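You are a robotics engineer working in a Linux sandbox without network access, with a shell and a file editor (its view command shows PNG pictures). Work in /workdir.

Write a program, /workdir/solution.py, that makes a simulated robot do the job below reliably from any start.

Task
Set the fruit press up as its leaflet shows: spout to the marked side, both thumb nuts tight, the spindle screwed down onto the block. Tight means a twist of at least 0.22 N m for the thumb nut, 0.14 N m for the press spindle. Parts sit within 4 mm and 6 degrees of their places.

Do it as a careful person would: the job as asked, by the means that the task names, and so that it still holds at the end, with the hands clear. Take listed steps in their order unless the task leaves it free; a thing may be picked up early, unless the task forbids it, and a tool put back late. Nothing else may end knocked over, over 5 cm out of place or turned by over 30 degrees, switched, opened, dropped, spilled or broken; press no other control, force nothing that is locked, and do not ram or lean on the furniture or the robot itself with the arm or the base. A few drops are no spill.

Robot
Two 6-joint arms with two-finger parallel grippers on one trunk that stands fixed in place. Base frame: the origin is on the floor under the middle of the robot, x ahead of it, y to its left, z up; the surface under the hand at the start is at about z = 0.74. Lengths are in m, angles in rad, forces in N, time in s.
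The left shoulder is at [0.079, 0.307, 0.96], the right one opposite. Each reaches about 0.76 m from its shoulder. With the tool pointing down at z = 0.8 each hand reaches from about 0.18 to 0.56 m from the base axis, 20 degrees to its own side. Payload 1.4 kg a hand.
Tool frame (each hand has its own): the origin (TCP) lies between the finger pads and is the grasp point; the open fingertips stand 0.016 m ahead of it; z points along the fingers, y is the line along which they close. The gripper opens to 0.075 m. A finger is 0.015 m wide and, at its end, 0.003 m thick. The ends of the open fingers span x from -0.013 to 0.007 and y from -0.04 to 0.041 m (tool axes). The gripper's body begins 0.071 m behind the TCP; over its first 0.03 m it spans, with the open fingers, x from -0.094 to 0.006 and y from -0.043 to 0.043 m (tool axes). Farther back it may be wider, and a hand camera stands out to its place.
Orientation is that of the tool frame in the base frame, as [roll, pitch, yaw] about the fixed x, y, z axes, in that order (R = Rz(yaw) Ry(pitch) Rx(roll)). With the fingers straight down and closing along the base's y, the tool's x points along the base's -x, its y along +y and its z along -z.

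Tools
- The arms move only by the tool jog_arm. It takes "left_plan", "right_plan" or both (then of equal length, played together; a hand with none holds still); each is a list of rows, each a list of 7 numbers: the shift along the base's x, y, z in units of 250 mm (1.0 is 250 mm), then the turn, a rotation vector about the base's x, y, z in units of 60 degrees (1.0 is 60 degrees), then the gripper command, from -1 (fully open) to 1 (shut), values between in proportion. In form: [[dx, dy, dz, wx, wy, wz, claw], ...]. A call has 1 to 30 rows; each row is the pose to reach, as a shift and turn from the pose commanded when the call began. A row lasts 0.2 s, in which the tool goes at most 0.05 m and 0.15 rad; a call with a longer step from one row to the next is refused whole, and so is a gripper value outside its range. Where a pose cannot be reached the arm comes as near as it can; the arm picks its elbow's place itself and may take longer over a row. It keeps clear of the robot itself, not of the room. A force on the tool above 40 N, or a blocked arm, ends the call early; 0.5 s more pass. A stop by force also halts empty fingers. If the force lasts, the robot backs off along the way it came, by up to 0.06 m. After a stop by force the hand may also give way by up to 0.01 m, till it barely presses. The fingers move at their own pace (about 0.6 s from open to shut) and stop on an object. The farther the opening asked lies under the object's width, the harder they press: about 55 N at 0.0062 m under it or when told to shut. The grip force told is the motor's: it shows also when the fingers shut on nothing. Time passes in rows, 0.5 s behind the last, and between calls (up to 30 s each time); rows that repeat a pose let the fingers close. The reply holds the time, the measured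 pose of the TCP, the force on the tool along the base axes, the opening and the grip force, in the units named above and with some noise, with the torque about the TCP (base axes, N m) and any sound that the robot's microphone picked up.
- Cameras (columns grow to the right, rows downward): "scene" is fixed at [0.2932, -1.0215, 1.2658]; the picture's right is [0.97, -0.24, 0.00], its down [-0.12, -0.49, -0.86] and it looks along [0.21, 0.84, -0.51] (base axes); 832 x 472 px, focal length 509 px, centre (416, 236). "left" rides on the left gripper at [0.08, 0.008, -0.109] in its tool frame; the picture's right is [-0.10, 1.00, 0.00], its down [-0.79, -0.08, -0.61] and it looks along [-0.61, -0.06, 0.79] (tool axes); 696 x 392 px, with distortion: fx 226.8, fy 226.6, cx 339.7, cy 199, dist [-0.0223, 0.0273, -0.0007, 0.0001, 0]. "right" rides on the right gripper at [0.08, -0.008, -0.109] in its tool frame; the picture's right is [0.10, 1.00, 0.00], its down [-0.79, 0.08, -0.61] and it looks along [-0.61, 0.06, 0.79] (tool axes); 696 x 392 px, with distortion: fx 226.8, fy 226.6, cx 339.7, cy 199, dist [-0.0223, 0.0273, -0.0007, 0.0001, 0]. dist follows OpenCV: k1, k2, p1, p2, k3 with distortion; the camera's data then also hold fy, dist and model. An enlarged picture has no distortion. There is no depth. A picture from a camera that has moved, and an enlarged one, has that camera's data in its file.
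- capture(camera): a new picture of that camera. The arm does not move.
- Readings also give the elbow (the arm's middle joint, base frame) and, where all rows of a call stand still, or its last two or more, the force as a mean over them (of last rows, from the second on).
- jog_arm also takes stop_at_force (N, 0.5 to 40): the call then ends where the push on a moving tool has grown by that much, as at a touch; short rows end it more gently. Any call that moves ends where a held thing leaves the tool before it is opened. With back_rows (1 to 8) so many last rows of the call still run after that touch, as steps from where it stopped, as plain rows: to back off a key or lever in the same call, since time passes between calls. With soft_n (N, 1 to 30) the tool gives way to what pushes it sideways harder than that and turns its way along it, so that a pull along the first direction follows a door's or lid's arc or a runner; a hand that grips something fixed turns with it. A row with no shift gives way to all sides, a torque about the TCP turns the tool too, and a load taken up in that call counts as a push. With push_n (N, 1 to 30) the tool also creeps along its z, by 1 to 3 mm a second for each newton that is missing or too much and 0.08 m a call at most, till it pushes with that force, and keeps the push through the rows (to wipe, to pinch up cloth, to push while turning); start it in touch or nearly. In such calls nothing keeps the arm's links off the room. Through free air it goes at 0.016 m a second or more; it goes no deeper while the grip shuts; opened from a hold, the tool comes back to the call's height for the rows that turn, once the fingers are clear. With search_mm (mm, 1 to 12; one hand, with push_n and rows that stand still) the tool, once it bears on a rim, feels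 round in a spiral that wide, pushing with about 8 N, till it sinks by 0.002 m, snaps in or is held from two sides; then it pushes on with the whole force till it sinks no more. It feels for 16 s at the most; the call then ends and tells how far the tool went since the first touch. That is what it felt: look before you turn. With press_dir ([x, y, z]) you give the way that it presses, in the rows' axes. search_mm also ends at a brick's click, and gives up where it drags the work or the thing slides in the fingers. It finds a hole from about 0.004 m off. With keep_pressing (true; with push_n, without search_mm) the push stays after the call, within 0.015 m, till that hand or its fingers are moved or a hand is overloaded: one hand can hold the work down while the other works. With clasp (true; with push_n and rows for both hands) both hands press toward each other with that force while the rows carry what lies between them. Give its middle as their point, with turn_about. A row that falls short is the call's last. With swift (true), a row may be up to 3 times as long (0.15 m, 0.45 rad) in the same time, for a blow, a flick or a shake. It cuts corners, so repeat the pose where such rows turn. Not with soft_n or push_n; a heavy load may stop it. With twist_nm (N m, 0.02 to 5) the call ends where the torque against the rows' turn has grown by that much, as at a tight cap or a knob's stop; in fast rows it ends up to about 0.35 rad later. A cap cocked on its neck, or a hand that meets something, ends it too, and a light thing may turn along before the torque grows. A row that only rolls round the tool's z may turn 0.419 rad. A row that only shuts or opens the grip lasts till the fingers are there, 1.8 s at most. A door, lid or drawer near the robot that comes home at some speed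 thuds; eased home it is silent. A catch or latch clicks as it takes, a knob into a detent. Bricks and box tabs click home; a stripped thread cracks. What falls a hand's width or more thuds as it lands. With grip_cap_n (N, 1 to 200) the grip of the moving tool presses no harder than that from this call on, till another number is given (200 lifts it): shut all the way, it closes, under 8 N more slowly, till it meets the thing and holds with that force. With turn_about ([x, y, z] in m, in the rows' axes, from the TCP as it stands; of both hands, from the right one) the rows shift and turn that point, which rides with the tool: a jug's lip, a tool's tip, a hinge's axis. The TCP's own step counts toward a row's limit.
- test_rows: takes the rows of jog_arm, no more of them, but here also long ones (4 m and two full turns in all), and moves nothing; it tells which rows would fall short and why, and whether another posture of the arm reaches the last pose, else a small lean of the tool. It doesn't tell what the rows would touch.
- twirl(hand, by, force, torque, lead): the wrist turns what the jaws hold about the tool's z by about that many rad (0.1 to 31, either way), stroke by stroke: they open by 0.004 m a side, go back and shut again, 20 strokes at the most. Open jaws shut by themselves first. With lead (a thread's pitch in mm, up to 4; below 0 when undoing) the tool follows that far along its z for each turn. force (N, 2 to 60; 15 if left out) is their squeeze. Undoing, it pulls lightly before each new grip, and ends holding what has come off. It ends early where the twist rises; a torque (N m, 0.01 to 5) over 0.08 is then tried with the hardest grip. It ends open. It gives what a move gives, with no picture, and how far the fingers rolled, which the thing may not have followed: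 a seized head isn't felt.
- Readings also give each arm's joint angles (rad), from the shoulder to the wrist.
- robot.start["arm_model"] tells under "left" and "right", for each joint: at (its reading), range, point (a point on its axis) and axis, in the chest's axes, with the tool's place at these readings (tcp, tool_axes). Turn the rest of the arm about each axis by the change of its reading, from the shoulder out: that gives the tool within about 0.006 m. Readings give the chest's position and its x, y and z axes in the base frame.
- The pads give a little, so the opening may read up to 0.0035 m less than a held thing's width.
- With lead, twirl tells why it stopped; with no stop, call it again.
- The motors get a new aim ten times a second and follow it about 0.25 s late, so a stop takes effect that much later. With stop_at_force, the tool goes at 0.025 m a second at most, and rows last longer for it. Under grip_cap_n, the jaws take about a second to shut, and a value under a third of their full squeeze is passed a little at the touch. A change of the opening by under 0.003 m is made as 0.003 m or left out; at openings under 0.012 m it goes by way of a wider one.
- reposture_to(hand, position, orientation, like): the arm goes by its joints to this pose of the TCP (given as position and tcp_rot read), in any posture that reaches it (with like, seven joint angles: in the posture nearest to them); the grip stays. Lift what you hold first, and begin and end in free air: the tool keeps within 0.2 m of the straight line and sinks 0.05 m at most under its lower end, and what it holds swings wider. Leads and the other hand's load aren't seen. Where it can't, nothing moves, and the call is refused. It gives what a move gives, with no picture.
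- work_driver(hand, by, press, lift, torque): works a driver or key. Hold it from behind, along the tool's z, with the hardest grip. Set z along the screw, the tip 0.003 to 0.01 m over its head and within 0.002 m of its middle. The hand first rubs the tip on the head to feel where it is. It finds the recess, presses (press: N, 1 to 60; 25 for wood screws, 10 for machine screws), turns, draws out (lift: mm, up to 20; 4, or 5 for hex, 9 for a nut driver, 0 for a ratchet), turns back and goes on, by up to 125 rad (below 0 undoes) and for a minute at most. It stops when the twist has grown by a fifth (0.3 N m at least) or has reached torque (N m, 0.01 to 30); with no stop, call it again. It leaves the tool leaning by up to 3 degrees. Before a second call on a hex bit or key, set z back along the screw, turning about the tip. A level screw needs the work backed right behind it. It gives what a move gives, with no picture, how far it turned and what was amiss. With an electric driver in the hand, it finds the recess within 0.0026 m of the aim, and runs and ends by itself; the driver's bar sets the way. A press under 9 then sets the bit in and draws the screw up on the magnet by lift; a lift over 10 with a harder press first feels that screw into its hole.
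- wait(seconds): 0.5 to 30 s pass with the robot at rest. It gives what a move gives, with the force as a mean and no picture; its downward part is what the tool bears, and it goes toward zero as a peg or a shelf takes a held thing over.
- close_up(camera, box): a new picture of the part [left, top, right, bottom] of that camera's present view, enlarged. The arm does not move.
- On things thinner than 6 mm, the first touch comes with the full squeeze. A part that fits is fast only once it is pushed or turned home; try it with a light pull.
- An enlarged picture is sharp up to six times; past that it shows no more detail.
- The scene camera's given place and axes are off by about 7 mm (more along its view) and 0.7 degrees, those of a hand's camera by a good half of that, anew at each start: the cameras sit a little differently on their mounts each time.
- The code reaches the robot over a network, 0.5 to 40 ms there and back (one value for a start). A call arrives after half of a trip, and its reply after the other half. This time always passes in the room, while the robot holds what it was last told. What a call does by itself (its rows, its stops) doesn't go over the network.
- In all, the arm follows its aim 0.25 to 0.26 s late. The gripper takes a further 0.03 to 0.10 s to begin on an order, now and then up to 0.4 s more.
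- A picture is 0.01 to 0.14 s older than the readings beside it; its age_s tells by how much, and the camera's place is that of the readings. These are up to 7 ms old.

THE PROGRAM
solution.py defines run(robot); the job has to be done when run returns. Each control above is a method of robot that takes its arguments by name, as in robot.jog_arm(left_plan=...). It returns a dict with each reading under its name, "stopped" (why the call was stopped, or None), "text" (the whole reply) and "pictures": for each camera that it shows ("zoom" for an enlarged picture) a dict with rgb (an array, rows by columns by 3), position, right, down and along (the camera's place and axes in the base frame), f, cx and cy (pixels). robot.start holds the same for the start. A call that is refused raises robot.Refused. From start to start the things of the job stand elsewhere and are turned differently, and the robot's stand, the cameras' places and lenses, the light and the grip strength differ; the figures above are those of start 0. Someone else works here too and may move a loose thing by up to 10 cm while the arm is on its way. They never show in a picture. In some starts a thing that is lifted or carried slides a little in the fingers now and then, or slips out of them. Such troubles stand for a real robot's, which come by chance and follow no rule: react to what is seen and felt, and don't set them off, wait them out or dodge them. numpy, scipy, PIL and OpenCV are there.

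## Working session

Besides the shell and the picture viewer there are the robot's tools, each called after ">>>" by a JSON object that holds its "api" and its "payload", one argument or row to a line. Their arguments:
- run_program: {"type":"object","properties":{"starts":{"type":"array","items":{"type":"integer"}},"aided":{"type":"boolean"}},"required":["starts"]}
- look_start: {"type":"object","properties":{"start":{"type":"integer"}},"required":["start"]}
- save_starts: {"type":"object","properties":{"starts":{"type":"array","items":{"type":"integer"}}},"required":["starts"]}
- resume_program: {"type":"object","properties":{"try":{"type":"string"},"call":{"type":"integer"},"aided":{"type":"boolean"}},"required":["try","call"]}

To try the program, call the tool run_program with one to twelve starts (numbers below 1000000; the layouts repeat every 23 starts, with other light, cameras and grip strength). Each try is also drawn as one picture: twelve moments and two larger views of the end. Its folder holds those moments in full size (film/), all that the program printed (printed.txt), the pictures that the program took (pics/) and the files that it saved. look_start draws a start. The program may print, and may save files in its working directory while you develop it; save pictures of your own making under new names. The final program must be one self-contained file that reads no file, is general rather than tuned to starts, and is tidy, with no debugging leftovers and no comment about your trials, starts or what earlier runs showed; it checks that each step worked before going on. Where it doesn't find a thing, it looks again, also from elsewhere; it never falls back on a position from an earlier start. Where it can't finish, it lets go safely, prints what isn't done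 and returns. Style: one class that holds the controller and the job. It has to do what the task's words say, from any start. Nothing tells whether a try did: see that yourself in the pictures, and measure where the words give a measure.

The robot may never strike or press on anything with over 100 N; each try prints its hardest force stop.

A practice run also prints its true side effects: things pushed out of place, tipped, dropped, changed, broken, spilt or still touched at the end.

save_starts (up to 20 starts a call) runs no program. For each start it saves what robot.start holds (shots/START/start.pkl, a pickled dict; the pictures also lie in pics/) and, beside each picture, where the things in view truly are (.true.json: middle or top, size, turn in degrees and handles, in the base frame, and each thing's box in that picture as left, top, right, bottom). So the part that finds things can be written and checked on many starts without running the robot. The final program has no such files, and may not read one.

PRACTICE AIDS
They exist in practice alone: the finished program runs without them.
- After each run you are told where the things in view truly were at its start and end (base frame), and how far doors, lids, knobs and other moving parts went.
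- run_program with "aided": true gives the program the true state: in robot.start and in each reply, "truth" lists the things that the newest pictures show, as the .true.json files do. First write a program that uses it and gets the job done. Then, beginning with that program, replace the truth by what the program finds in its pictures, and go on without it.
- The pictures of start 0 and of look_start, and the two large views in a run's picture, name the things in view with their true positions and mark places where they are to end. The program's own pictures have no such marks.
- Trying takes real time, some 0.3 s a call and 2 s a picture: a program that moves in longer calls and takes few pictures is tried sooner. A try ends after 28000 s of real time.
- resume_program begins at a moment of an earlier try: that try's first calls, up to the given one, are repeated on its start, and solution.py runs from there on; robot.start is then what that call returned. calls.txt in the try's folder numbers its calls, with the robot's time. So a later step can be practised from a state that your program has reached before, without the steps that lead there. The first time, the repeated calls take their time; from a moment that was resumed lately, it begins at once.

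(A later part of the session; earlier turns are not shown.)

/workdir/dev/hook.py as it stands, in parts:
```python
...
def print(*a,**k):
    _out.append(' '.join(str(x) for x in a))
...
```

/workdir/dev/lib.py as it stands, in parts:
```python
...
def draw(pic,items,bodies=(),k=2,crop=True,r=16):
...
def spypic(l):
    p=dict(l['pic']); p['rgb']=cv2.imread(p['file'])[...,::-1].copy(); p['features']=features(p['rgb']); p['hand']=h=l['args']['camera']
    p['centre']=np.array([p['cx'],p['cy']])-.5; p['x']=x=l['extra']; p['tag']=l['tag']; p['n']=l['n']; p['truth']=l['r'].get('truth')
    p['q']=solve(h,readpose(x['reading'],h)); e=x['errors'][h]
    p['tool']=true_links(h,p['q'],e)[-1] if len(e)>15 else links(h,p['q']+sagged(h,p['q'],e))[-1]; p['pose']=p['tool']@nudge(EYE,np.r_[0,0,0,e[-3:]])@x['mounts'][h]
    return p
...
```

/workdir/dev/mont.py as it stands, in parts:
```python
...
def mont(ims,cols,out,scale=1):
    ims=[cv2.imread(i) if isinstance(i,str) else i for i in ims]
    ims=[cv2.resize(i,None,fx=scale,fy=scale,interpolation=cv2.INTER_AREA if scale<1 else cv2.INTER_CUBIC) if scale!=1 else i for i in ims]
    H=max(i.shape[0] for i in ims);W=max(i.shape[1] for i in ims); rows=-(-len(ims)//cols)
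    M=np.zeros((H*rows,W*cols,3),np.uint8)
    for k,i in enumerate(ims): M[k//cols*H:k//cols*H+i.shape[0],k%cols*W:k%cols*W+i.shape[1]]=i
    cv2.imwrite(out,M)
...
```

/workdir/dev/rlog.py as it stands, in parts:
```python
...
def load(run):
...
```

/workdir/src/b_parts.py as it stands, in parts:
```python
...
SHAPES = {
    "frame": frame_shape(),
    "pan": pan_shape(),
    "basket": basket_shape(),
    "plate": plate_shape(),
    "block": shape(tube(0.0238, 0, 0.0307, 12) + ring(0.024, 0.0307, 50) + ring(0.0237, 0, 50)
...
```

```bash
cd /workdir && cat src/g_sight.py src/i_move.py
```

```text
    # Seeing.

    def picture(self, hand, point=None, radius=None):
        """A picture of a hand's camera, enlarged around a point if one is given."""
        lens, pose = self.lenses[hand], self.tool(hand) @ self.mount(hand)
        size = np.array(lens["rgb"].shape[1::-1])
        middle, half = size / 2, size / 2
        if point is not None:
            local = apply(inv(pose), point)[0]
            depth = max(local[2], 0.02)
            half = half * np.clip(radius * lens["f"] * norm(local) / depth ** 2 / half[1], 1 / 6, 1)
            middle = np.clip(local[:2] / depth * lens["f"] + [lens["cx"], lens["cy"]], half, size - half)
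        edges = np.r_[middle - half, middle + half].round().astype(int).tolist()
        shot = self.robot.close_up(camera=hand, box=edges)["pictures"]["zoom"]
        return dict(rgb=shot["rgb"], features=features(shot["rgb"]), f=shot["f"], pose=pose,
                    centre=np.array([shot["cx"], shot["cy"]]) - 0.5)

    def screens(self, hand, *without):
        """What may hide a thing from this hand's camera."""
        bodies = self.things(*without)
        for side in SIDE:
            arm = self.arm(side)
            bodies += (arm[2:5] if side == hand else arm[:6]) + (arm[6:] if self.held[side] and self.held[side][0] not in without else [])
        return bodies

    def view(self, hand, name, pose, unlike=(), beside=(), margin=0.03, wide=False):
        """Takes a hand's camera to where it sees a thing well, unlike the given eyes, and clear of beside."""
        form = SHAPES[name]
        point = apply(pose, form["middle"])[0]
        nearest = max(0.3 if wide else 0.2, 2.2 * form["radius"])
        low, high = (nearest, -PI, 0.4, -0.5, 0.3, -0.4), (nearest + 0.25, PI, 1.35, 0.5, 0.5, 0.4)
        far, bearing, down, roll, up, aside = self.random.uniform(low, high, (5000, 6)).T
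        cameras = (shift(*point) @ turn("z", bearing) @ turn("y", PI / 2 + down) @ turn("z", PI / 2 + roll)
                   @ shift(z=-far) @ turn("x", -up) @ turn("y", aside))
        joints = self.joints_for(hand, cameras @ inv(self.mount(hand)))
        costs = norm((joints - self.joints(hand)) * EFFORT, axis=1) + 2 * far + 0.5 * abs(down - 0.85)
        for eye in unlike:
            costs += np.exp(-(1 - abs(unit(cameras[:, :3, 3] - point) @ unit(eye - point))) / 0.2)
        order = np.flatnonzero(slack(joints) > 0.08)
        order = order[np.argsort(costs[order])[:240]]
        others = self.things(name) + self.arm(OTHER[hand]) + list(beside)
        order = order[clearance(self.arm(hand, joints[order]), others + [(form, pose)]) > margin][:50]
        points = apply(pose, form["points"][::len(form["points"]) // 40])
        for index in order:
            costs[index] += 1.5 * blocked(others, cameras[index, :3, 3], points).mean()
        return any(self.travel(hand, joints[index]) for index in order[np.argsort(costs[order])[:4]])

    def find_fingers(self, hand):
        """Measures how the camera sits on its mount, from where it sees the open fingertips."""
        picture = self.picture(hand, apply(self.tool(hand), (0, 0, 0.006))[0], 0.036)
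        picture["pose"] = mount = self.mounts[hand]
        guesses = shift(*np.outer(mount[:3, 2], np.linspace(-0.009, 0.009, 7)))
        tips, _, score = max((match([picture], FINGERTIPS, guess, spread(0.004, 0.004, 0.002, 0.002), reach=0.012)
                              for guess in guesses), key=lambda fit: fit[2])
        if score > 0.62:
            self.mounts[hand] = shift(*-tips[:3, 3]) @ mount
        return score

    def sight(self, hand, doubt, reach):
        """Looks at the frame, and corrects the arms' readings by what is seen."""
        frame = self.places["frame"]
        picture = self.picture(hand, apply(frame, (0, 0, 0.08))[0], 0.14)
        lever = frame[:3, 3] - picture["pose"][:3, 3]
        seen, covariance, score = seek(picture, SHAPES["frame"], frame, carried(doubt, lever),
                                       self.screens(hand, "frame"), reach, 16)
        if score > 0.55:
            covariance = covariance + carried(spread(0.0006, 0.0006, 0.0016, 0.0016), lever)
            self.sights.append((hand, self.joints(hand), inv(picture["pose"]) @ seen,
                                inv(np.linalg.cholesky(covariance))))
            self.calibrate()
        return score

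    def calibrate(self):
        """Fits both arms' errors and the frame's place to all the sights of the frame."""
        frame, count = self.places["frame"], len(ERROR_SPREAD)
        groups = {hand: [np.array(column) for column in zip(*(s[1:] for s in self.sights if s[0] == hand))]
                  for hand in SIDE}

        def unpack(values):
            errors = dict(zip(SIDE, USUAL_ERRORS + values[3:].reshape(2, count) * ERROR_SPREAD))
            return nudge(frame, np.r_[values[:2], 0, 0, 0, values[2]] * 0.1), errors

        def misses(values):
            place, errors = unpack(values)
            result = [values]
            for hand, first in self.first_joints.items():
                drift = true_links(hand, first, errors[hand])[-1] - links(hand, first)[-1]
                result.append(drift[:3, 3] / 0.006)
                if groups[hand]:
                    joints, seen, weights = groups[hand]
                    mount = nudge(EYE, np.r_[0, 0, 0, errors[hand][18:]]) @ self.mounts[hand]
                    cameras = true_links(hand, joints, errors[hand])[-1] @ mount
                    result.append((weights @ gap(place, cameras @ seen)[..., None]).ravel())
            return np.concatenate(result)

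        start = np.r_[0, 0, 0, np.ravel([(self.errors[hand] - USUAL_ERRORS) / ERROR_SPREAD for hand in SIDE])]
        fit = least_squares(misses, start, loss="soft_l1", f_scale=2.5, max_nfev=10)
        self.places["frame"], self.errors = unpack(fit.x)

    def learn_arm(self, hand):
        """Views the frame from several sides, so that the arm's errors become known."""
        eyes, count = [], 0
        for _ in range(9):
            self.view(hand, "frame", self.places["frame"], eyes, margin=0.04 if count else 0.055)
            eyes.append((self.tool(hand) @ self.mount(hand))[:3, 3])
            doubt = spread(0.005, 0.005, 0.015, 0.015) if count else spread(0.012, 0.012, 0.04, 0.05)
            count += self.sight(hand, doubt, 0.025 if count else 0.07) > 0.55
            if count == 5:
                return self.park(hand)
        raise RuntimeError("the press frame can't be made out")

    def close_look(self, hand, name, pose, slop=0.012):
        form = SHAPES[name]
        return self.picture(hand, apply(pose, form["middle"])[0], form["radius"] + slop)

    def look(self, hand, name, reach=0.015):
        """Finds a standing part near its known place. Tells whether it is there."""
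        guess = self.places[name]
        doubt = spread(0.6 * reach, 0.002, 0.08 if name == "spindle" else 0.006, 0.3 if "nut" in name else 0.08)
        pose, _, score = seek(self.close_look(hand, name, guess, reach), SHAPES[name], guess, doubt,
                              self.screens(hand, name), reach)
        self.note("look", hand, name, guess, pose, score)
        if score > 0.5:
            self.places[name] = pose
        return score > 0.5

    def bearing(self, hand):
        """The move that takes a camera from its reckoned place to where the frame shows it to be, with its covariance."""
        frame = self.places["frame"]
        picture = self.picture(hand, apply(frame, (0, 0, 0.095))[0], 0.135)
        doubt = carried(spread(0.003, 0.003, 0.006, 0.006), frame[:3, 3] - picture["pose"][:3, 3])
        seen, covariance, score = seek(picture, SHAPES["frame"], frame, doubt, self.screens(hand, "frame"), 0.008, 3, 0.6)
        self.note("bearing", hand, "frame", frame, seen, score)
        return (frame @ inv(seen), covariance) if score > 0.45 else (EYE, doubt)

    def gauge(self, name, guess, hands, doubt):
        """Measures a part's pose against the frame, with the cameras of these hands. None if it isn't seen."""
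        information, pull, scores = inv(doubt), np.zeros(6), []
        for hand in hands:
            fix, blur = self.bearing(hand)
            picture = self.close_look(hand, name, inv(fix) @ guess)
            picture["pose"] = fix @ picture["pose"]
            pose, covariance, score = seek(picture, SHAPES[name], guess, 2 * doubt, self.screens(hand, name), 0.01, 4, 0.6)
            self.note("gauge", hand, name, guess, pose, score)
            if score > 0.45:
                ray = np.r_[pose[:3, 3] - picture["pose"][:3, 3], 0, 0, 0]
                weight = inv(covariance + carried(blur, pose[:3, 3] - self.places["frame"][:3, 3])
                             + np.outer(ray, ray) * 0.005 ** 2 + spread(0.0001, 0.0001, 0.003, 0.003))
                information, pull = information + weight, pull + weight @ gap(guess, pose)
                scores.append(score)
        return nudge(guess, np.linalg.solve(information, pull)) if scores else None

    def note(self, *items):
        pass
    # Moving parts.

    def stance_costs(self, hand, name, poses, grips, rise):
        """What it costs to stand at each grip of a part in each pose, to back off and to rise from there."""
        tools = poses[:, None] @ grips
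        stages = np.array([tools, tools @ shift(z=-RUN_UP / 2), tools @ shift(z=-RUN_UP), shift(z=rise) @ tools])
        joints = self.joints_for(hand, stages)
        free = slack(joints).min(0)
        costs = np.where((free > 0.03) & (abs(tools[..., 2, 1]) < 0.3), 0.15 / (abs(free) + 0.05), np.inf)
        index = np.nonzero(np.isfinite(costs))
        if len(index[0]):
            bodies = self.arm(hand, joints[(slice(None), *index)], PARTS[name]["gape"])[:6]
            rooms = clearance(bodies, self.things(name), TABLE_Z - 0.003)
            room = np.minimum(rooms.min(0), rooms[2] - 0.006)
            costs[index] += np.where(room > 0.0025, 0.005 / abs(room), np.inf) + 0.3 * (1 + tools[index][:, 2, 2])
        return costs

    def seat_of(self, name):
        """Where a part belongs, upright, as the parts under it stand now."""
        part = PARTS[name]
        below = self.places[part["on"]]
        return rigid(self.places["frame"][:3, :3], (below @ part["at"])[:3, 3])

    def seat_turns(self, name):
        return ANY_WAY if name == "spindle" else PARTS[name]["turns"]

    def best_move(self, name, takes, puts):
        """The cheapest hand, grip, turn at the start and turn at the end, from the costs at both ends."""
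        options = []
        for hand in SIDE:
            totals = takes[hand].min(0) + puts[hand].min(0)
            grip = np.argmin(totals)
            options.append((totals[grip], hand, grip, np.argmin(takes[hand][:, grip]), np.argmin(puts[hand][:, grip])))
        return min(options)

    def free_spots(self, name, count):
        """Poses in which a part could be put down on the table for a new grip."""
        now, frame = self.places[name], self.places["frame"]
        x, y, spin = self.random.uniform((-0.42, -0.24, -PI), (0.42, 0.12, PI), (20 * count, 3)).T
        middle = apply(now, SHAPES[name]["middle"])[0]
        height = 0 if name == "spindle" else now[2, 3] - TABLE_Z
        spots = frame @ shift(x, y, -frame[2, 3] - height) @ turn("z", spin) @ shift(-middle[0], -middle[1]) @ now
        above = np.array([spots, shift(z=0.08) @ spots])
        return spots[clearance([(SHAPES[name], above)], self.things(name), 0).min(0) > 0.03][:count]

    def plan(self, name):
        """The next move of a part: hand, grip, the part's pose now and then, and whether that is its seat."""
        part = PARTS[name]
        grips, starts, seats = part["grips"], self.places[name] @ part["turns"], self.seat_of(name) @ self.seat_turns(name)
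        takes = {hand: self.stance_costs(hand, name, starts, grips, LIFT) for hand in SIDE}
        puts = {hand: self.stance_costs(hand, name, seats, grips, part["depth"] + 0.02) for hand in SIDE}
        cost, hand, grip, first, last = self.best_move(name, takes, puts)
        best = (cost, hand, grips[grip], starts[first], seats[last], True)
        if cost > 4.5:
            for number, spot in enumerate(self.free_spots(name, 150)):
                if number > 30 and best[0] < np.inf:
                    break
                ways = spot @ part["turns"]
                there = {hand: self.stance_costs(hand, name, ways, grips, LIFT) for hand in SIDE}
                cost, hand, grip, first, last = self.best_move(name, takes, there)
                cost += min(self.best_move(name, there, puts)[0], 100) + 0.5
                if cost < best[0]:
                    best = (cost, hand, grips[grip], starts[first], ways[last], False)
        if np.isinf(best[0]):
            raise RuntimeError(f"no hand can reach the {name}")
        self.note("plan", name, best)
        return best[1:]

    def take(self, hand, name, grip, start):
        """Grips a part and lifts it. Tells whether the hand now holds it."""
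        part = PARTS[name]
        goal = start @ grip
        self.park(OTHER[hand])
        self.gape[hand] = part["gape"]
        if not self.travel(hand, self.joints_for(hand, goal @ shift(z=-RUN_UP))):
            return False
        for back in (0.025, 0):
            before = self.places[name]
            if not self.look(hand, name):
                return False
            move = gap(before, self.places[name])
            if len(part["turns"]) > 2:
                goal = shift(*move[:3]) @ goal
            else:
                goal = shift(*self.places[name][:3, 3]) @ turn("z", move[5]) @ shift(*-before[:3, 3]) @ goal
            self.glide(hand, goal @ shift(z=-back), 0.3)
        self.settle(hand, goal)
        width = self.jaws(hand, 0)
        self.held[hand] = (name, inv(self.tool(hand)) @ self.places.pop(name))
        self.glide(hand, shift(z=LIFT) @ goal, 0.25)
        self.note("took", hand, name, width, self.reading[hand + "_grip_width"])
        return self.check_hold(hand)

    def check_hold(self, hand):
        """Looks how a part lies in the fingers. Tells whether it is still there."""
        name, pose = self.held[hand]
        guess = self.tool(hand) @ pose
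        seen, _, score = seek(self.close_look(hand, name, guess), SHAPES[name], guess, spread(0.002, 0.002, 0.04, 0.04),
                              self.screens(hand, name), 0.008)
        self.note("hold", hand, name, guess, seen, score)
        if score > 0.45:
            self.held[hand] = (name, inv(self.tool(hand)) @ seen)
        return score > 0.45

    def tool_for(self, hand, pose):
        """The tool pose that brings the held part to a pose, at whatever turn the hand has it if it is round."""
        return pose @ inv(self.held[hand][1])

    def let_go(self, hand):
        name, pose = self.held[hand]
        tool = self.tool(hand)
        self.places[name], self.held[hand] = tool @ pose, None
        self.jaws(hand, PARTS[name]["gape"])
        self.glide(hand, tool @ shift(z=-RUN_UP), 0.3)

    def put_down(self, hand, spot):
        goal = self.tool_for(hand, spot)
        if not self.travel(hand, self.joints_for(hand, shift(z=LIFT) @ goal)):
            return False
        self.glide(hand, shift(z=-0.001) @ goal, 0.2)
        self.let_go(hand)
        return True

    def measure_load(self, hand, hands):
        name, pose = self.held[hand]
        seen = self.gauge(name, self.tool(hand) @ pose, hands, spread(0.003, 0.003, 0.04, 0.04))
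        if seen is not None:
            self.held[hand] = (name, inv(self.tool(hand)) @ seen)
        return seen

    def insert(self, hand, seat):
        """Lines the held part up over its seat and lowers it in."""
        name, watcher = self.held[hand][0], OTHER[hand]
        depth = PARTS[name]["depth"]
        above = self.joints_for(hand, self.tool_for(hand, shift(z=depth + 0.02) @ seat))
        path = self.arm(hand, above)[:6] + self.arm(hand, self.joints_for(hand, self.tool_for(hand, seat)))[:6]
        eye = (self.tool(hand, above) @ self.mount(hand))[:3, 3]
        if not self.travel(hand, above):
            return False
        hands = [hand, watcher] if self.view(watcher, name, shift(z=depth) @ seat, [eye], path, wide=True) else [hand]
        brink = shift(z=depth + 0.003) @ seat
        for _ in range(6):
            seen = self.measure_load(hand, hands)
            if seen is None:
                return False
            miss = gap(seen, brink)
            self.note("miss", name, miss)
            if norm(miss[:2]) < 0.0005 and abs(miss[2]) < 0.002 and norm(miss[3:5]) < 0.015:
                break
            self.settle(hand, self.tool_for(hand, brink), 0.0003)
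        self.glide(hand, self.tool_for(hand, shift(z=-0.004) @ seat), 0.08)
        self.note("miss", name, gap(self.measure_load(hand, hands), seat))
        self.let_go(hand)
        seen = self.gauge(name, self.places[name], hands, spread(0.003, 0.003, 0.03, 0.04))
        self.note("seated", name, seen, seat)
        self.places[name] = seen
        return True

    def fetch(self, name):
        for _ in range(4):
            hand, grip, start, end, final = self.plan(name)
            part = self.places[name]
            if not self.take(hand, name, grip, start):
                raise RuntimeError("take")
            end = end @ inv(start) @ part
            if final:
                if not self.insert(hand, end):
                    raise RuntimeError("insert")
                return
            self.put_down(hand, end)
            self.look(hand, name)
```

```bash
cd /workdir && cat dev/hook.py dev/devp.py dev/e5.py dev/e4.py dev/t11.py dev/lib.py dev/rlog.py dev/mont.py
```

```text
import pickle, time, traceback
np.set_printoptions(precision=4, suppress=True, linewidth=200)
NAMES={'slatted press basket':'basket','juice pan':'pan','pressing plate':'plate','packing block':'block','cross beam':'beam','thumb nut':'nut','spindle rest':'rest','press spindle':'spindle','press frame':'frame'}
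def truepose(t):
    c=np.array(t['centre'],float); Y=turn('z',np.radians(t['yaw']))
    if t['name']=='press spindle': return shift(*c)@Y@turn('x',np.radians(t['tilt']))@shift(z=-.048)
    c[2]-=t['size'][2]/2
    if t['tilt']==0: c[2]=t['foot_top_z'][0]
    return shift(*c)@Y@shift(y=.016*(t['name']=='juice pan'))
class Spy:
    def __init__(s,robot):
        s.robot=robot; s.start=robot.start; s.Refused=robot.Refused; s.log=[]; s.tag=None; s.truth=robot.start.get('truth',[]); s.n=0; s.extra=None; s.t=0
    def __getattr__(s,name):
        def f(**k):
            t=time.time(); r=getattr(s.robot,name)(**k); s.n+=1
            e={a:b for a,b in r.items() if a!='pictures'}; e['pictures']={c:{a:b for a,b in p.items() if a!='rgb'} for c,p in r.get('pictures',{}).items()}
            s.log.append(dict(n=s.n,name=name,tag=s.tag,args=k,r=e,real=time.time()-t,extra=s.extra() if s.extra and name=='close_up' else None))
            if r.get('truth'): s.truth=r['truth']
            if 'time_s' in r: s.t=r['time_s']
            if r.get('stopped'): print(f'  [{s.n}] stopped:',r['stopped'])
            for line in r.get('text','').split('\n'):
                if name!='close_up' and not line.startswith(('left_','right_','time_s','chest','truth','left joints','right joints')) and line.strip(): print(f'  [{s.n}] text:',line[:300])
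            return r
        return f
    def save(s): pickle.dump(s.log,open('log.pkl','wb'))
def true_places(truth):
    out={}; k=0
    for t in truth:
        n=NAMES.get(t['name'])
        if n=='nut': k+=1; n=f'nut {k}'
        if n: out[n]=truepose(t)
    return out
def mm(g): return np.round(np.r_[g[:3]*1000,np.degrees(g[3:])],1).tolist()
_print=print; _out=[]
def print(*a,**k):
    _out.append(' '.join(str(x) for x in a))
def flush(tail=0):
    open('dev.txt','w').write('\n'.join(_out)+'\n')
    for l in (_out[-tail:] if tail else []): _print(l[:200])
class Dev(Press):
    def __init__(s,robot):
        s.spy=Spy(robot); Press.__init__(s,s.spy); s.t0=time.time()
        s.spy.extra=lambda: dict(places=dict(s.places),errors=dict(s.errors),mounts=dict(s.mounts),reading={k:v for k,v in s.reading.items() if k not in('pictures','text','arm_model')},held=dict(s.held))
    def true(s,name,near):
        c=[truepose(t) for t in s.spy.truth if NAMES.get(t['name'])==name.split()[0]]
        return min(c,key=lambda P:norm(P[:3,3]-near[:3,3])) if c else None
    def vs(s,name,pose):
        T=s.true(name,pose); F=s.true('frame',EYE)
        if F is not None: s.F=F
        if T is None or not hasattr(s,'F'): return ''
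        return 'vs true '+str(mm(gap(T,s.F@inv(s.places['frame'])@pose)))
    def note(s,what,*a):
        head=f'[{s.spy.n} {s.spy.t:.0f}s] {what}'
        if what in('look','bearing','gauge','hold'):
            h,n,g,p,sc=a; s.spy.log[-1].update(tag=what,fit=(n,g,p,sc)); print(head,h,n,round(sc,2),mm(gap(g,p)),s.vs(n,p) if what in('gauge','look') else '')
        elif what=='plan':
            n,b=a; T=b[3]@b[2]; U=b[4]@b[2]; print(head,n,b[1],'cost',round(b[0],2),'final' if b[5] else f'stage {b[4][:2,3]}','tilt',round(np.degrees(np.arccos(-T[2,2]))),round(np.degrees(np.arccos(-U[2,2]))),'heading',round(np.degrees(np.arctan2(T[1,1],T[0,1]))-90),round(np.degrees(np.arctan2(U[1,1],U[0,1]))-90))
        elif what=='miss': h=[h for h in SIDE if s.held[h]][0]; print(head,a[0],mm(a[1]),'F',s.reading[h+'_contact_force'],s.vs(a[0],s.tool(h)@s.held[h][1]))
        elif what=='seated': print(head,a[0],None if a[1] is None else (mm(gap(a[2],a[1])),s.vs(a[0],a[1]),'z',round(a[1][2,3]-.74,4)))
        else: print(head,*[round(x,4) if isinstance(x,float) else x for x in a])
    def seeded(s):
        s.places=true_places(s.spy.truth); F=s.F=s.places['frame']; s.places['leaflet']=F@shift(0.05,0.21,0)
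        for h in SIDE:
            s.travel(h,np.array([0,-.5,1.7,1.5,0,0])); print('fingers',s.find_fingers(h)); s.park(h)
        for h in SIDE: s.learn_arm(h)
        print('frame',mm(gap(F,s.places['frame']))); D=s.places['frame']@inv(F)
        s.places={k:v if k=='frame' else D@v for k,v in s.places.items()}
    def done(s,tail=0):
        print('real',round(time.time()-s.t0),'sim',s.spy.t,'calls',s.spy.n,'in calls',round(sum(l['real'] for l in s.spy.log))); s.spy.save(); flush(tail)
def run(robot):
    p=Dev(robot)
    try:
        p.seeded()
        for n in ('pan','basket','plate','block','beam','nut 1','nut 2','spindle'): p.fetch(n)
    except Exception: print(traceback.format_exc())
    finally: p.done()
def seed(p,spy):
    p.places=true_places(spy.truth); F=p.places['frame']
    p.places['leaflet']=F@shift(0.05,0.21,0)
    spy.extra=lambda: dict(places={k:v.copy() for k,v in p.places.items()},errors={h:p.errors[h].copy() for h in SIDE},mounts=dict(p.mounts),reading={k:v for k,v in p.reading.items() if k not in('pictures','text','arm_model')},held=dict(p.held))
def run(robot):
    spy=Spy(robot); p=Press(spy); seed(p,spy); true=dict(p.places); t0=time.time()
    try:
        for h in SIDE: print('park',p.park(h))
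        for h,s in SIDE.items():
            spy.tag='fingers'; m0=p.mounts[h].copy()
            for b,q in ((.7,(-.5,1.7,1.5)),(0,(-.5,1.7,1.5)),(-.7,(-.5,1.7,1.5)),(0,(0.,1.35,1.5))):
                spy.tag='move'; ok=p.travel(h,np.array([b*s,*q,0,0]))
                spy.tag='survey'; p.picture(h)
                for box in ([0,0,348,196],[348,0,696,196]): spy.tag='tile'; spy.close_up(camera=h,box=box)
                spy.tag='fingers'; p.mounts[h]=m0.copy(); sc=p.find_fingers(h); print(h,ok,'fingers',round(sc,2),mm(gap(m0,p.mounts[h]))[:3])
            eyes=[]
            for k in range(8):
                spy.tag='move'; ok=p.view(h,'frame',p.places['frame'],eyes,margin=.05); eyes.append((p.tool(h)@p.mount(h))[:3,3])
                spy.tag='frame'; T0=p.tool(h)
                sc=p.sight(h,spread(.01,.01,.05,.05) if k==0 else spread(.005,.005,.02,.02),.06 if k==0 else .025)
                print(h,k,ok,round(sc,2),eyes[-1],'shift',mm(gap(T0,p.tool(h))),'frame',mm(gap(true['frame'],p.places['frame'])))
                if k>0:
                  cam=dict(pose=p.tool(h)@p.mount(h),f=226.8,centre=np.array([339.7,199]),rgb=np.zeros((392,696,1)))
                  for n,P in true.items():
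                    if n in('frame','leaflet'): continue
                    if len(outline(cam,SHAPES[n],P,p.screens(h,n))[0])>.8*max(30,len(outline(cam,SHAPES[n],P,[])[0])):
                        spy.tag=n; p.picture(h,apply(P,SHAPES[n]['middle'])[0],SHAPES[n]['radius']+.012)
            for n in (('pan','plate','block') if h=='left' else ('basket','beam','nut 1','spindle')):
                spy.tag='move'; p.view(h,n,true[n],margin=.035); cam=dict(pose=p.tool(h)@p.mount(h),f=226.8,centre=np.array([339.7,199]),rgb=np.zeros((392,696,1)))
                for m,P in true.items():
                    if m!='leaflet' and len(outline(cam,SHAPES[m],P,p.screens(h,m))[0])>.7*max(30,len(outline(cam,SHAPES[m],P,[])[0])):
                        spy.tag=m; p.picture(h,apply(P,SHAPES[m]['middle'])[0],SHAPES[m]['radius']+.012)
            print(p.errors[h]); spy.tag='move'; p.park(h)
        print('real',time.time()-t0,'sim',spy.t,'calls',spy.n,sum(l['real'] for l in spy.log))
    finally: spy.save(); flush()
from lib import *
import types
T=json.load(open('truth.json'))
for st in map(int,sys.argv[1:]):
    start=pickle.load(open(f'../shots/{st}/start.pkl','rb')); P=Press(types.SimpleNamespace(start=start)); P.errors={h:np.zeros(21) for h in SIDE}
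    P.places=true_places(T[str(st)]); P.places['leaflet']=P.places['frame']@shift(.05,.23,0); out=[]; t=time.time(); cost=[]
    P.note=lambda w,n,b: cost.append(b[0])
    for n in PARTS:
        if n not in P.places: out.append(n+' missing'); P.places[n]=P.seat_of(n); continue
        o=n+':'
        for k in range(4):
            try: h,g,a,b,final=P.plan(n)
            except RuntimeError as e: o+='FAIL'; P.places[n]=P.seat_of(n); break
            o+=f'{h[0]}{cost[-1]:.1f}/{np.degrees(np.arccos(-(a@g)[2,2])):.0f} '; P.places[n]=b
            if final: break
        out.append(o)
    print(st,' '.join(out),round(time.time()-t))
import glob,sys,os,pickle,json,time
import numpy as np
np.set_printoptions(precision=4,suppress=True,linewidth=170)
def source(upto='z'):
    return '\n\n'.join(open(f).read().rstrip('\n')+'\n' for f in sorted(glob.glob('/workdir/src/*.py')) if os.path.basename(f)[0]<=upto)
exec(compile(source(),'sol','exec'))
from rlog import load
from mont import mont
def readpose(r,h): return rigid(Rotation.from_euler('xyz',r[h+'_tcp_rot']).as_matrix(), r[h+'_position'])
CAM0={h:rigid(np.array([[-0.0974*s,-0.787,-0.6092],[0.9953,-0.077*s,-0.0597*s],[0,-0.6122,0.7907]]),(0.0801,0.0079*s,-0.109)) for h,s in SIDE.items()}
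for h in CAM0: CAM0[h][:3,:3]=Rotation.from_matrix(CAM0[h][:3,:3]).as_matrix()
def loadpic(l):
    p=dict(l['pic']); p['rgb']=cv2.imread(p['file'])[...,::-1].copy()
    if 'dist' in p:
        K=np.array([[p['f'],0,p['cx']-.5],[0,p['fy'],p['cy']-.5],[0,0,1]]); K2=K.copy(); K2[1,1]=p['f']; p['rgb']=cv2.undistort(p['rgb'],K,np.array(p['dist'],float),None,K2)
    p['features']=features(p['rgb']); p['hand']=l['args']['camera']; p['read']=l['read']; p['centre']=np.array([p['cx'],p['cy']])-.5
    p['pose']=rigid(np.array([p['right'],p['down'],p['along']],float).T,p['position'])
    if p['hand']!='scene': p['pose']=readpose(l['read'],p['hand'])@CAM0[p['hand']]
    return p
def draw(pic,items,bodies=(),k=2,crop=True,r=16):
    im=cv2.resize(np.ascontiguousarray(pic['rgb'][...,::-1]),None,fx=k,fy=k,interpolation=cv2.INTER_CUBIC); allp=[]
    for j,(form,pose) in enumerate(items):
        _,uv,_=outline(pic,form,pose,list(bodies)+[it for i,it in enumerate(items) if i!=j]); uv=(uv+.5)*k-.5; allp.append(uv)
        for p in uv: cv2.circle(im,(int(p[0]*16),int(p[1]*16)),r,[(255,255,0),(0,255,0),(255,0,255)][j%3],-1,cv2.LINE_AA,4)
    allp=np.vstack(allp)
    if crop and len(allp):
        a=np.maximum(allp.min(0)-25,0).astype(int); b=(allp.max(0)+25).astype(int); im=im[a[1]:b[1],a[0]:b[0]]
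    return im
def truepose(t):
    c=np.array(t['centre'],float); Y=turn('z',np.radians(t['yaw']))
    if t['name']=='press spindle': return shift(*c)@Y@turn('x',np.radians(t['tilt']))@shift(z=-.048)
    c[2]=t['foot_top_z'][0]
    return shift(*c)@Y@shift(y=.016*(t['name']=='juice pan'))
def bundle(pics,Ms,make,par,free,rounds=4,L=4,bodies=lambda i:(),sig=1.0):
    for it in range(rounds):
        sh=make(par); A=np.zeros((len(free),)*2); b=np.zeros(len(free)); sc=[]
        shs=[make({**par,k:par[k]+1e-5}) for k in free]
        for i,pic in enumerate(pics):
            Ms[i],_,s=match([pic],sh,Ms[i],spread(.01,.01,.1,.1),bodies(i),widths=(L,3,2)); sc.append(s); M=Ms[i]
            eye=pic['pose'][:3,3]; e=apply(inv(M),eye)[0]
            q,uv,nrm=outline(pic,sh,M,bodies(i)); allq=apply(M,contours(sh,e)[0])
            idx=[np.argmin(norm(allq-x,axis=1)) for x in q]
            Jp=np.array([((project(pic,apply(M,contours(s2,e)[0][idx]))-uv)*nrm).sum(1)/1e-5 for s2 in shs]).T
            pos,st=crossings(pic,uv,nrm,L+2)
            local=apply(inv(pic['pose']),q)
            g=(np.c_[nrm,-(nrm*local[:,:2]).sum(1)/local[:,2]]*pic['f']/local[:,2:])@pic['pose'][:3,:3].T; J=np.c_[g,np.cross(q-M[:3,3],g)]
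            w=st*np.exp(-.5*(pos/sig)**2); w=w/(w.sum(1)+.15)[:,None]; W=w.sum(1); y=(w*pos).sum(1)
            Hi=inv(J.T@(J*W[:,None])+np.eye(6)*1); B=Jp.T@(J*W[:,None])
            A+=Jp.T@(Jp*W[:,None])-B@Hi@B.T; b+=Jp.T@y-B@Hi@J.T@y
        d=np.linalg.solve(A+np.eye(len(free))/.001**2,b)*1.3
        for k,v in zip(free,d): par[k]+=v
    print({k:round(float(v)*1000,2) for k,v in par.items()},np.round(sc,2))
    return par
def spypic(l):
    p=dict(l['pic']); p['rgb']=cv2.imread(p['file'])[...,::-1].copy(); p['features']=features(p['rgb']); p['hand']=h=l['args']['camera']
    p['centre']=np.array([p['cx'],p['cy']])-.5; p['x']=x=l['extra']; p['tag']=l['tag']; p['n']=l['n']; p['truth']=l['r'].get('truth')
    p['q']=solve(h,readpose(x['reading'],h)); e=x['errors'][h]
    p['tool']=true_links(h,p['q'],e)[-1] if len(e)>15 else links(h,p['q']+sagged(h,p['q'],e))[-1]; p['pose']=p['tool']@nudge(EYE,np.r_[0,0,0,e[-3:]])@x['mounts'][h]
    return p
exec(open('/workdir/dev/hook.py').read().split('_print=print')[0])
import pickle,glob,json,cv2,numpy as np,os
def load(run):
    run=glob.glob(f'/workdir/runs/{run}*')[0]
    log=pickle.load(open(run+'/log.pkl','rb'))
    files=sorted(glob.glob(run+'/pics/*.png'),key=lambda f:int(os.path.basename(f).split('_')[0]))[3:]
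    i=0; last=None
    for l in log:
        if 'left_position' in l['r']: last=l['r']
        l['read']=last
        for c,p in l['r']['pictures'].items():
            p['file']=files[i]; i+=1; l['pic']=p
    assert i==len(files)
    return log
import sys,cv2,numpy as np
def mont(ims,cols,out,scale=1):
    ims=[cv2.imread(i) if isinstance(i,str) else i for i in ims]
    ims=[cv2.resize(i,None,fx=scale,fy=scale,interpolation=cv2.INTER_AREA if scale<1 else cv2.INTER_CUBIC) if scale!=1 else i for i in ims]
    H=max(i.shape[0] for i in ims);W=max(i.shape[1] for i in ims); rows=-(-len(ims)//cols)
    M=np.zeros((H*rows,W*cols,3),np.uint8)
    for k,i in enumerate(ims): M[k//cols*H:k//cols*H+i.shape[0],k%cols*W:k%cols*W+i.shape[1]]=i
    cv2.imwrite(out,M)
if __name__=='__main__': mont(sys.argv[3:],int(sys.argv[1]),'/tmp/m.png',float(sys.argv[2]))
```

View /workdir/start0/pics/000_scene.png

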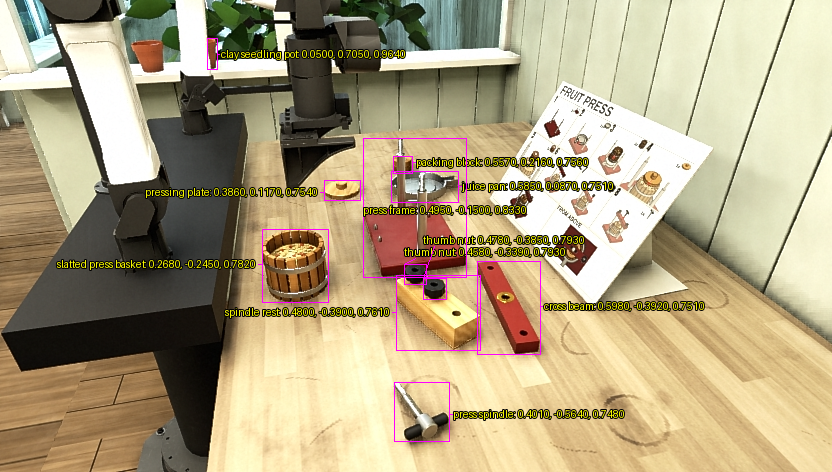

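```bash
cd /workdir; ls pics; python - <<'P'
import json
T=json.load(open('dev/truth.json'))
for t in T['2']: print(t)
P
```

```text
{'name': 'juice pan', 'centre': [0.582, 0.252, 0.751], 'size': [0.132, 0.164, 0.022], 'yaw': 44.0, 'tilt': 0, 'foot_top_z': [0.74, 0.762], 'box': [599, 236, 737, 291]}
{'name': 'slatted press basket', 'centre': [0.541, -0.216, 0.782], 'size': [0.105, 0.102, 0.085], 'yaw': 11.0, 'tilt': 0, 'foot_top_z': [0.74, 0.825], 'box': [440, 227, 493, 278]}
{'name': 'pressing plate', 'centre': [0.505, 0.474, 0.754], 'size': [0.084, 0.082, 0.028], 'yaw': -31.0, 'tilt': 0, 'foot_top_z': [0.74, 0.768]}
{'name': 'packing block', 'centre': [0.344, 0.115, 0.756], 'size': [0.048, 0.047, 0.032], 'yaw': 156.0, 'tilt': 0, 'foot_top_z': [0.74, 0.772], 'box': [674, 150, 736, 189]}
{'name': 'cross beam', 'centre': [0.309, -0.531, 0.751], 'size': [0.216, 0.036, 0.022], 'yaw': -163.0, 'tilt': 0, 'foot_top_z': [0.74, 0.762], 'box': [245, 54, 327, 202]}
{'name': 'thumb nut', 'centre': [0.362, -0.27, 0.793], 'size': [0.034, 0.034, 0.022], 'yaw': -83.0, 'tilt': 0, 'foot_top_z': [0.782, 0.804], 'box': [452, 179, 480, 203]}
{'name': 'thumb nut', 'centre': [0.368, -0.319, 0.793], 'size': [0.034, 0.034, 0.022], 'yaw': -83.0, 'tilt': 0, 'foot_top_z': [0.782, 0.804], 'box': [419, 181, 446, 205]}
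{'name': 'press spindle', 'centre': [0.493, -0.414, 0.748], 'size': [0.058, 0.021, 0.096], 'yaw': 34.0, 'tilt': 85, 'foot_top_z': [0.734, 0.763], 'box': [335, 216, 383, 247]}
{'name': 'spindle rest', 'centre': [0.369, -0.324, 0.761], 'size': [0.15, 0.05, 0.042], 'yaw': -83.0, 'tilt': 0, 'foot_top_z': [0.74, 0.782], 'box': [375, 158, 479, 204]}
{'name': 'press frame', 'centre': [0.495, 0.0, 0.833], 'size': [0.224, 0.16, 0.187], 'yaw': -90.0, 'tilt': 0, 'foot_top_z': [0.74, 0.927], 'box': [488, 200, 747, 340]}
```

>>> {"api": "run_program", "payload": {
  "starts": [2],
  "aided": true
}}

```text
start 2: the program ran to its end; ended at 64 s after 39 calls; force stops 0; side effects: press pan is still touched; picture: runs/008_start2/film.png
truly, at the start (base frame, m): juice pan middle [0.582, 0.252, 0.751], turned 44.0 degrees; slatted press basket middle [0.541, -0.216, 0.782], turned 11.0 degrees; pressing plate middle [0.505, 0.474, 0.754], turned -31.0 degrees; packing block middle [0.344, 0.115, 0.756], turned 156.0 degrees; cross beam middle [0.309, -0.531, 0.751], turned -163.0 degrees; thumb nut middle [0.362, -0.27, 0.793], turned -83.0 degrees; thumb nut middle [0.368, -0.319, 0.793], turned -83.0 degrees; press spindle middle [0.493, -0.414, 0.748], turned 34.0 degrees; spindle rest middle [0.369, -0.324, 0.761], turned -83.0 degrees; press frame middle [0.495, 0.0, 0.833], turned -90.0 degrees
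truly, at the end (base frame, m): juice pan middle [0.562, 0.25, 0.769], turned 39.0 degrees; slatted press basket middle [0.541, -0.216, 0.782], turned 11.0 degrees; pressing plate middle [0.505, 0.474, 0.754], turned -31.0 degrees; packing block middle [0.344, 0.115, 0.756], turned 156.0 degrees; cross beam middle [0.309, -0.531, 0.751], turned -163.0 degrees; thumb nut middle [0.362, -0.27, 0.793], turned -83.0 degrees; thumb nut middle [0.368, -0.319, 0.793], turned -83.0 degrees; press spindle middle [0.493, -0.414, 0.748], turned 34.0 degrees; spindle rest middle [0.369, -0.324, 0.761], turned -83.0 degrees; press frame middle [0.495, 0.0, 0.833], turned -90.0 degrees
```

```bash
cd /workdir && cat runs/008_start2/dev.txt; ls runs/008_start2 runs/008_start2/pics | head -80
```

```text
fingers 0.7566861780677808
fingers 0.732146063000335
frame [-0.9, -0.1, 0.0, 0.0, 0.0, -0.0]
[28 52s] plan pan left cost 2.82 final tilt 50 50 heading 44 -90
[30 56s] look left pan 0.77 [3.7, -3.2, -1.1, 0.3, -0.0, 0.1] vs true [3.7, -3.2, -1.1, 0.3, -0.0, 0.1]
[32 57s] look left pan 0.76 [0.1, 2.1, -0.2, -0.0, 0.0, 0.4] vs true [3.8, -1.1, -1.3, 0.3, 0.0, 0.5]
[38 64s] took left pan 0.0027 0.0027
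[39 64s] hold left pan 0.67 [1.2, -0.6, 1.6, -1.2, -1.2, -0.2] 
Traceback (most recent call last):
  File "solution.py", line 1143, in run
    for n in ('pan','basket','plate','block','beam','nut 1','nut 2','spindle'): p.fetch(n)
                                                                                ~~~~~~~^^^
  File "solution.py", line 1064, in fetch
    raise RuntimeError("insert")
RuntimeError: insert

real 64 sim 63.8 calls 39 in calls 50
runs/008_start2:
calls.txt
dev.txt
film
film.png
log.pkl
pics
printed.txt
solution.py

runs/008_start2/pics:
000_left.json
000_left.png
000_right.json
000_right.png
000_scene.json
000_scene.png
002_zoom.json
002_zoom.png
006_zoom.json
006_zoom.png
009_zoom.json
009_zoom.png
012_zoom.json
012_zoom.png
014_zoom.json
014_zoom.png
017_zoom.json
017_zoom.png
020_zoom.json
020_zoom.png
024_zoom.json
024_zoom.png
026_zoom.json
026_zoom.png
029_zoom.json
029_zoom.png
032_zoom.json
032_zoom.png
034_zoom.json
034_zoom.png
038_zoom.json
038_zoom.png
041_zoom.json
041_zoom.png
049_zoom.json
049_zoom.png
```

View /workdir/runs/008_start2/film.png

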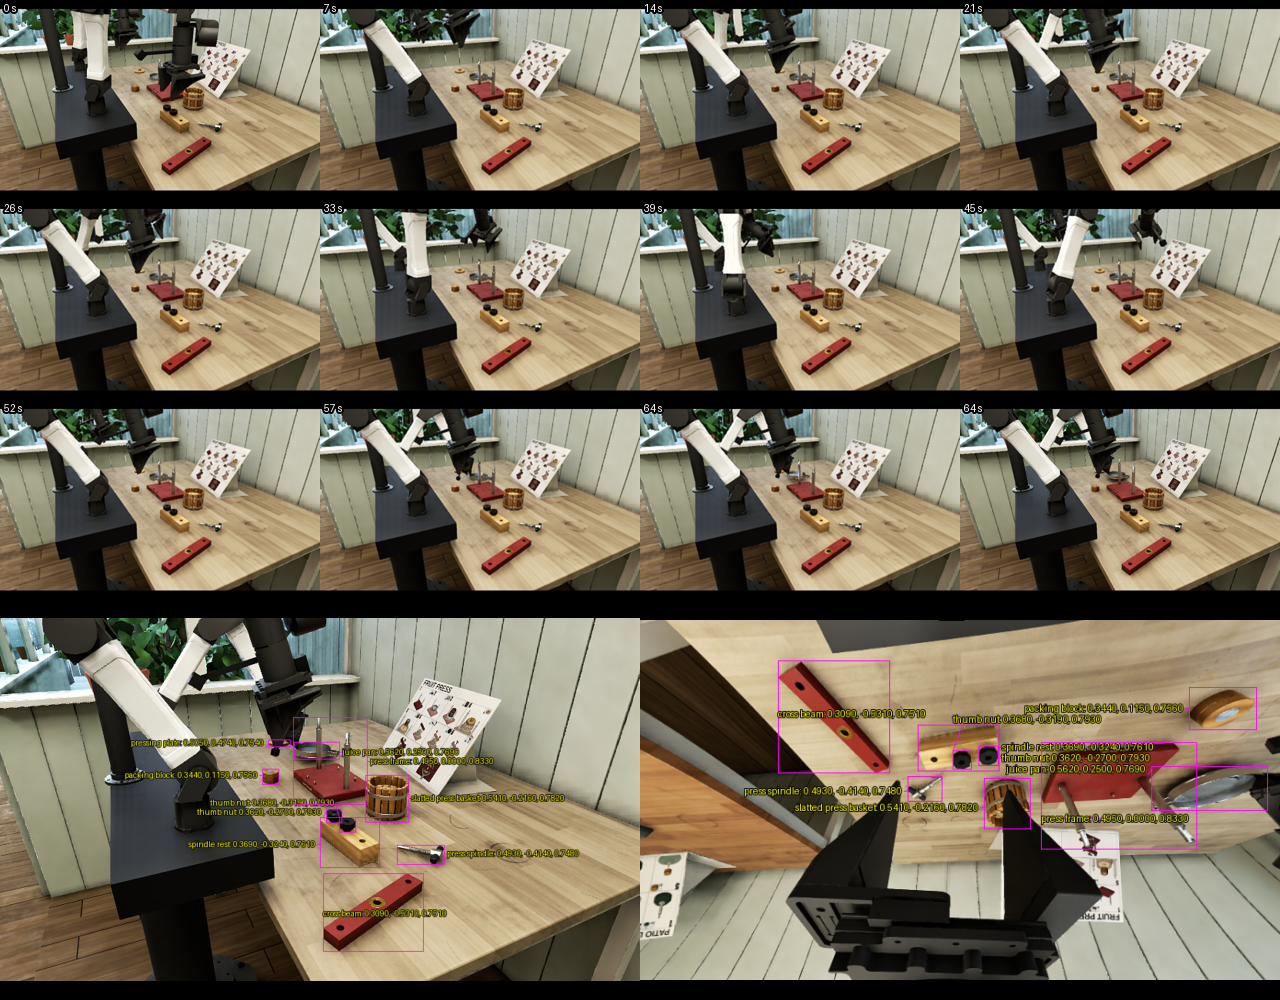

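```bash
cd /workdir/dev && cat ../runs/008_start2/calls.txt | tail -14; python - <<'P'
from lib import *
L=load('008_start2')
ims=[]
for l in L[27:]:
    r=l['r']
    if 'left_position' in r:
        print(l['n'],l['name'],len(l['args'].get('left_plan',[])),r['left_position'],r['left_tcp_rot'],r['left_contact_force'],r['left_moment'],r['left_grip_width'],r['left_grasp_force'])
    if 'fit' in l:
        p=spypic(l); n,g,q,sc=l['fit']; ims.append(draw(p,[(SHAPES[n],q)],k=1,crop=False)); print([t for t in l['r'].get('truth',[]) if t['name']=='juice pan']); print(q)
mont(ims,2,'/tmp/m.png')
P
```

```text
26 47.3 s jog_arm
27 47.4 s close_up
28 51.9 s jog_arm
29 55.5 s jog_arm
30 55.5 s close_up
31 57.1 s jog_arm
32 57.1 s close_up
33 58.7 s jog_arm
34 59.5 s jog_arm
35 60.2 s jog_arm
36 60.9 s jog_arm
37 62.0 s jog_arm
38 63.8 s jog_arm
39 63.8 s close_up
28 jog_arm 0 [0.2082, 0.323, 1.0216] [3.138, 0.297, -2.984] [-0.2, 0.0, -0.2] [0.05, -0.02, -0.03] 0.075 0.2
29 jog_arm 13 [0.4875, 0.2801, 0.7912] [3.067, 0.85, -2.454] [-1.3, 0.3, 0.3] [-0.03, 0.05, -0.03] 0.0249 0.1
[{'name': 'juice pan', 'centre': [0.582, 0.252, 0.751], 'size': [0.132, 0.164, 0.022], 'yaw': 44.0, 'tilt': 0, 'foot_top_z': [0.74, 0.762]}]
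[[ 0.7188 -0.6953 -0.0001  0.5738]
 [ 0.6952  0.7188 -0.0048  0.2602]
 [ 0.0034  0.0034  1.      0.7389]
 [ 0.      0.      0.      1.    ]]
31 jog_arm 5 [0.5039, 0.29, 0.7726] [3.065, 0.86, -2.443] [-2.3, 0.3, 1.6] [0.01, 0.0, -0.01] 0.0249 0.1
[{'name': 'juice pan', 'centre': [0.582, 0.252, 0.751], 'size': [0.132, 0.164, 0.022], 'yaw': 44.0, 'tilt': 0, 'foot_top_z': [0.74, 0.762]}]
[[ 0.7142 -0.7     0.0003  0.5739]
 [ 0.6999  0.7142 -0.0046  0.2623]
 [ 0.003   0.0035  1.      0.7387]
 [ 0.      0.      0.      1.    ]]
33 jog_arm 5 [0.5202, 0.3054, 0.7569] [3.063, 0.86, -2.445] [-3.7, 0.2, 1.3] [-0.01, -0.01, 0.03] 0.0249 0.0
34 jog_arm 1 [0.5219, 0.3048, 0.7585] [3.072, 0.86, -2.431] [-1.3, -0.3, 0.1] [0.02, 0.01, -0.02] 0.0249 0.1
35 jog_arm 1 [0.5194, 0.3047, 0.7565] [3.068, 0.859, -2.435] [2.0, -1.4, 0.2] [0.02, 0.07, -0.01] 0.0249 0.0
36 jog_arm 1 [0.5193, 0.3053, 0.7567] [3.068, 0.857, -2.433] [0.8, 0.1, -0.3] [0.05, -0.03, 0.01] 0.0249 0.0
37 jog_arm 2 [0.5198, 0.3051, 0.7567] [3.068, 0.853, -2.437] [-0.4, -0.3, 0.5] [0.03, -0.01, -0.01] 0.0027 59.4
38 jog_arm 6 [0.5064, 0.3077, 0.7769] [3.002, 0.815, -2.492] [1.5, -0.4, -3.5] [0.12, 0.08, 0.03] 0.0027 59.9
[{'name': 'juice pan', 'centre': [0.562, 0.25, 0.769], 'size': [0.132, 0.164, 0.022], 'yaw': 39.0, 'tilt': 2, 'foot_top_z': [0.754, 0.784]}]
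[[ 0.7208 -0.6922  0.0365  0.5603]
 [ 0.6925  0.7214  0.0048  0.2641]
 [-0.0296  0.0218  0.9993  0.7572]
 [ 0.      0.      0.      1.    ]]
```

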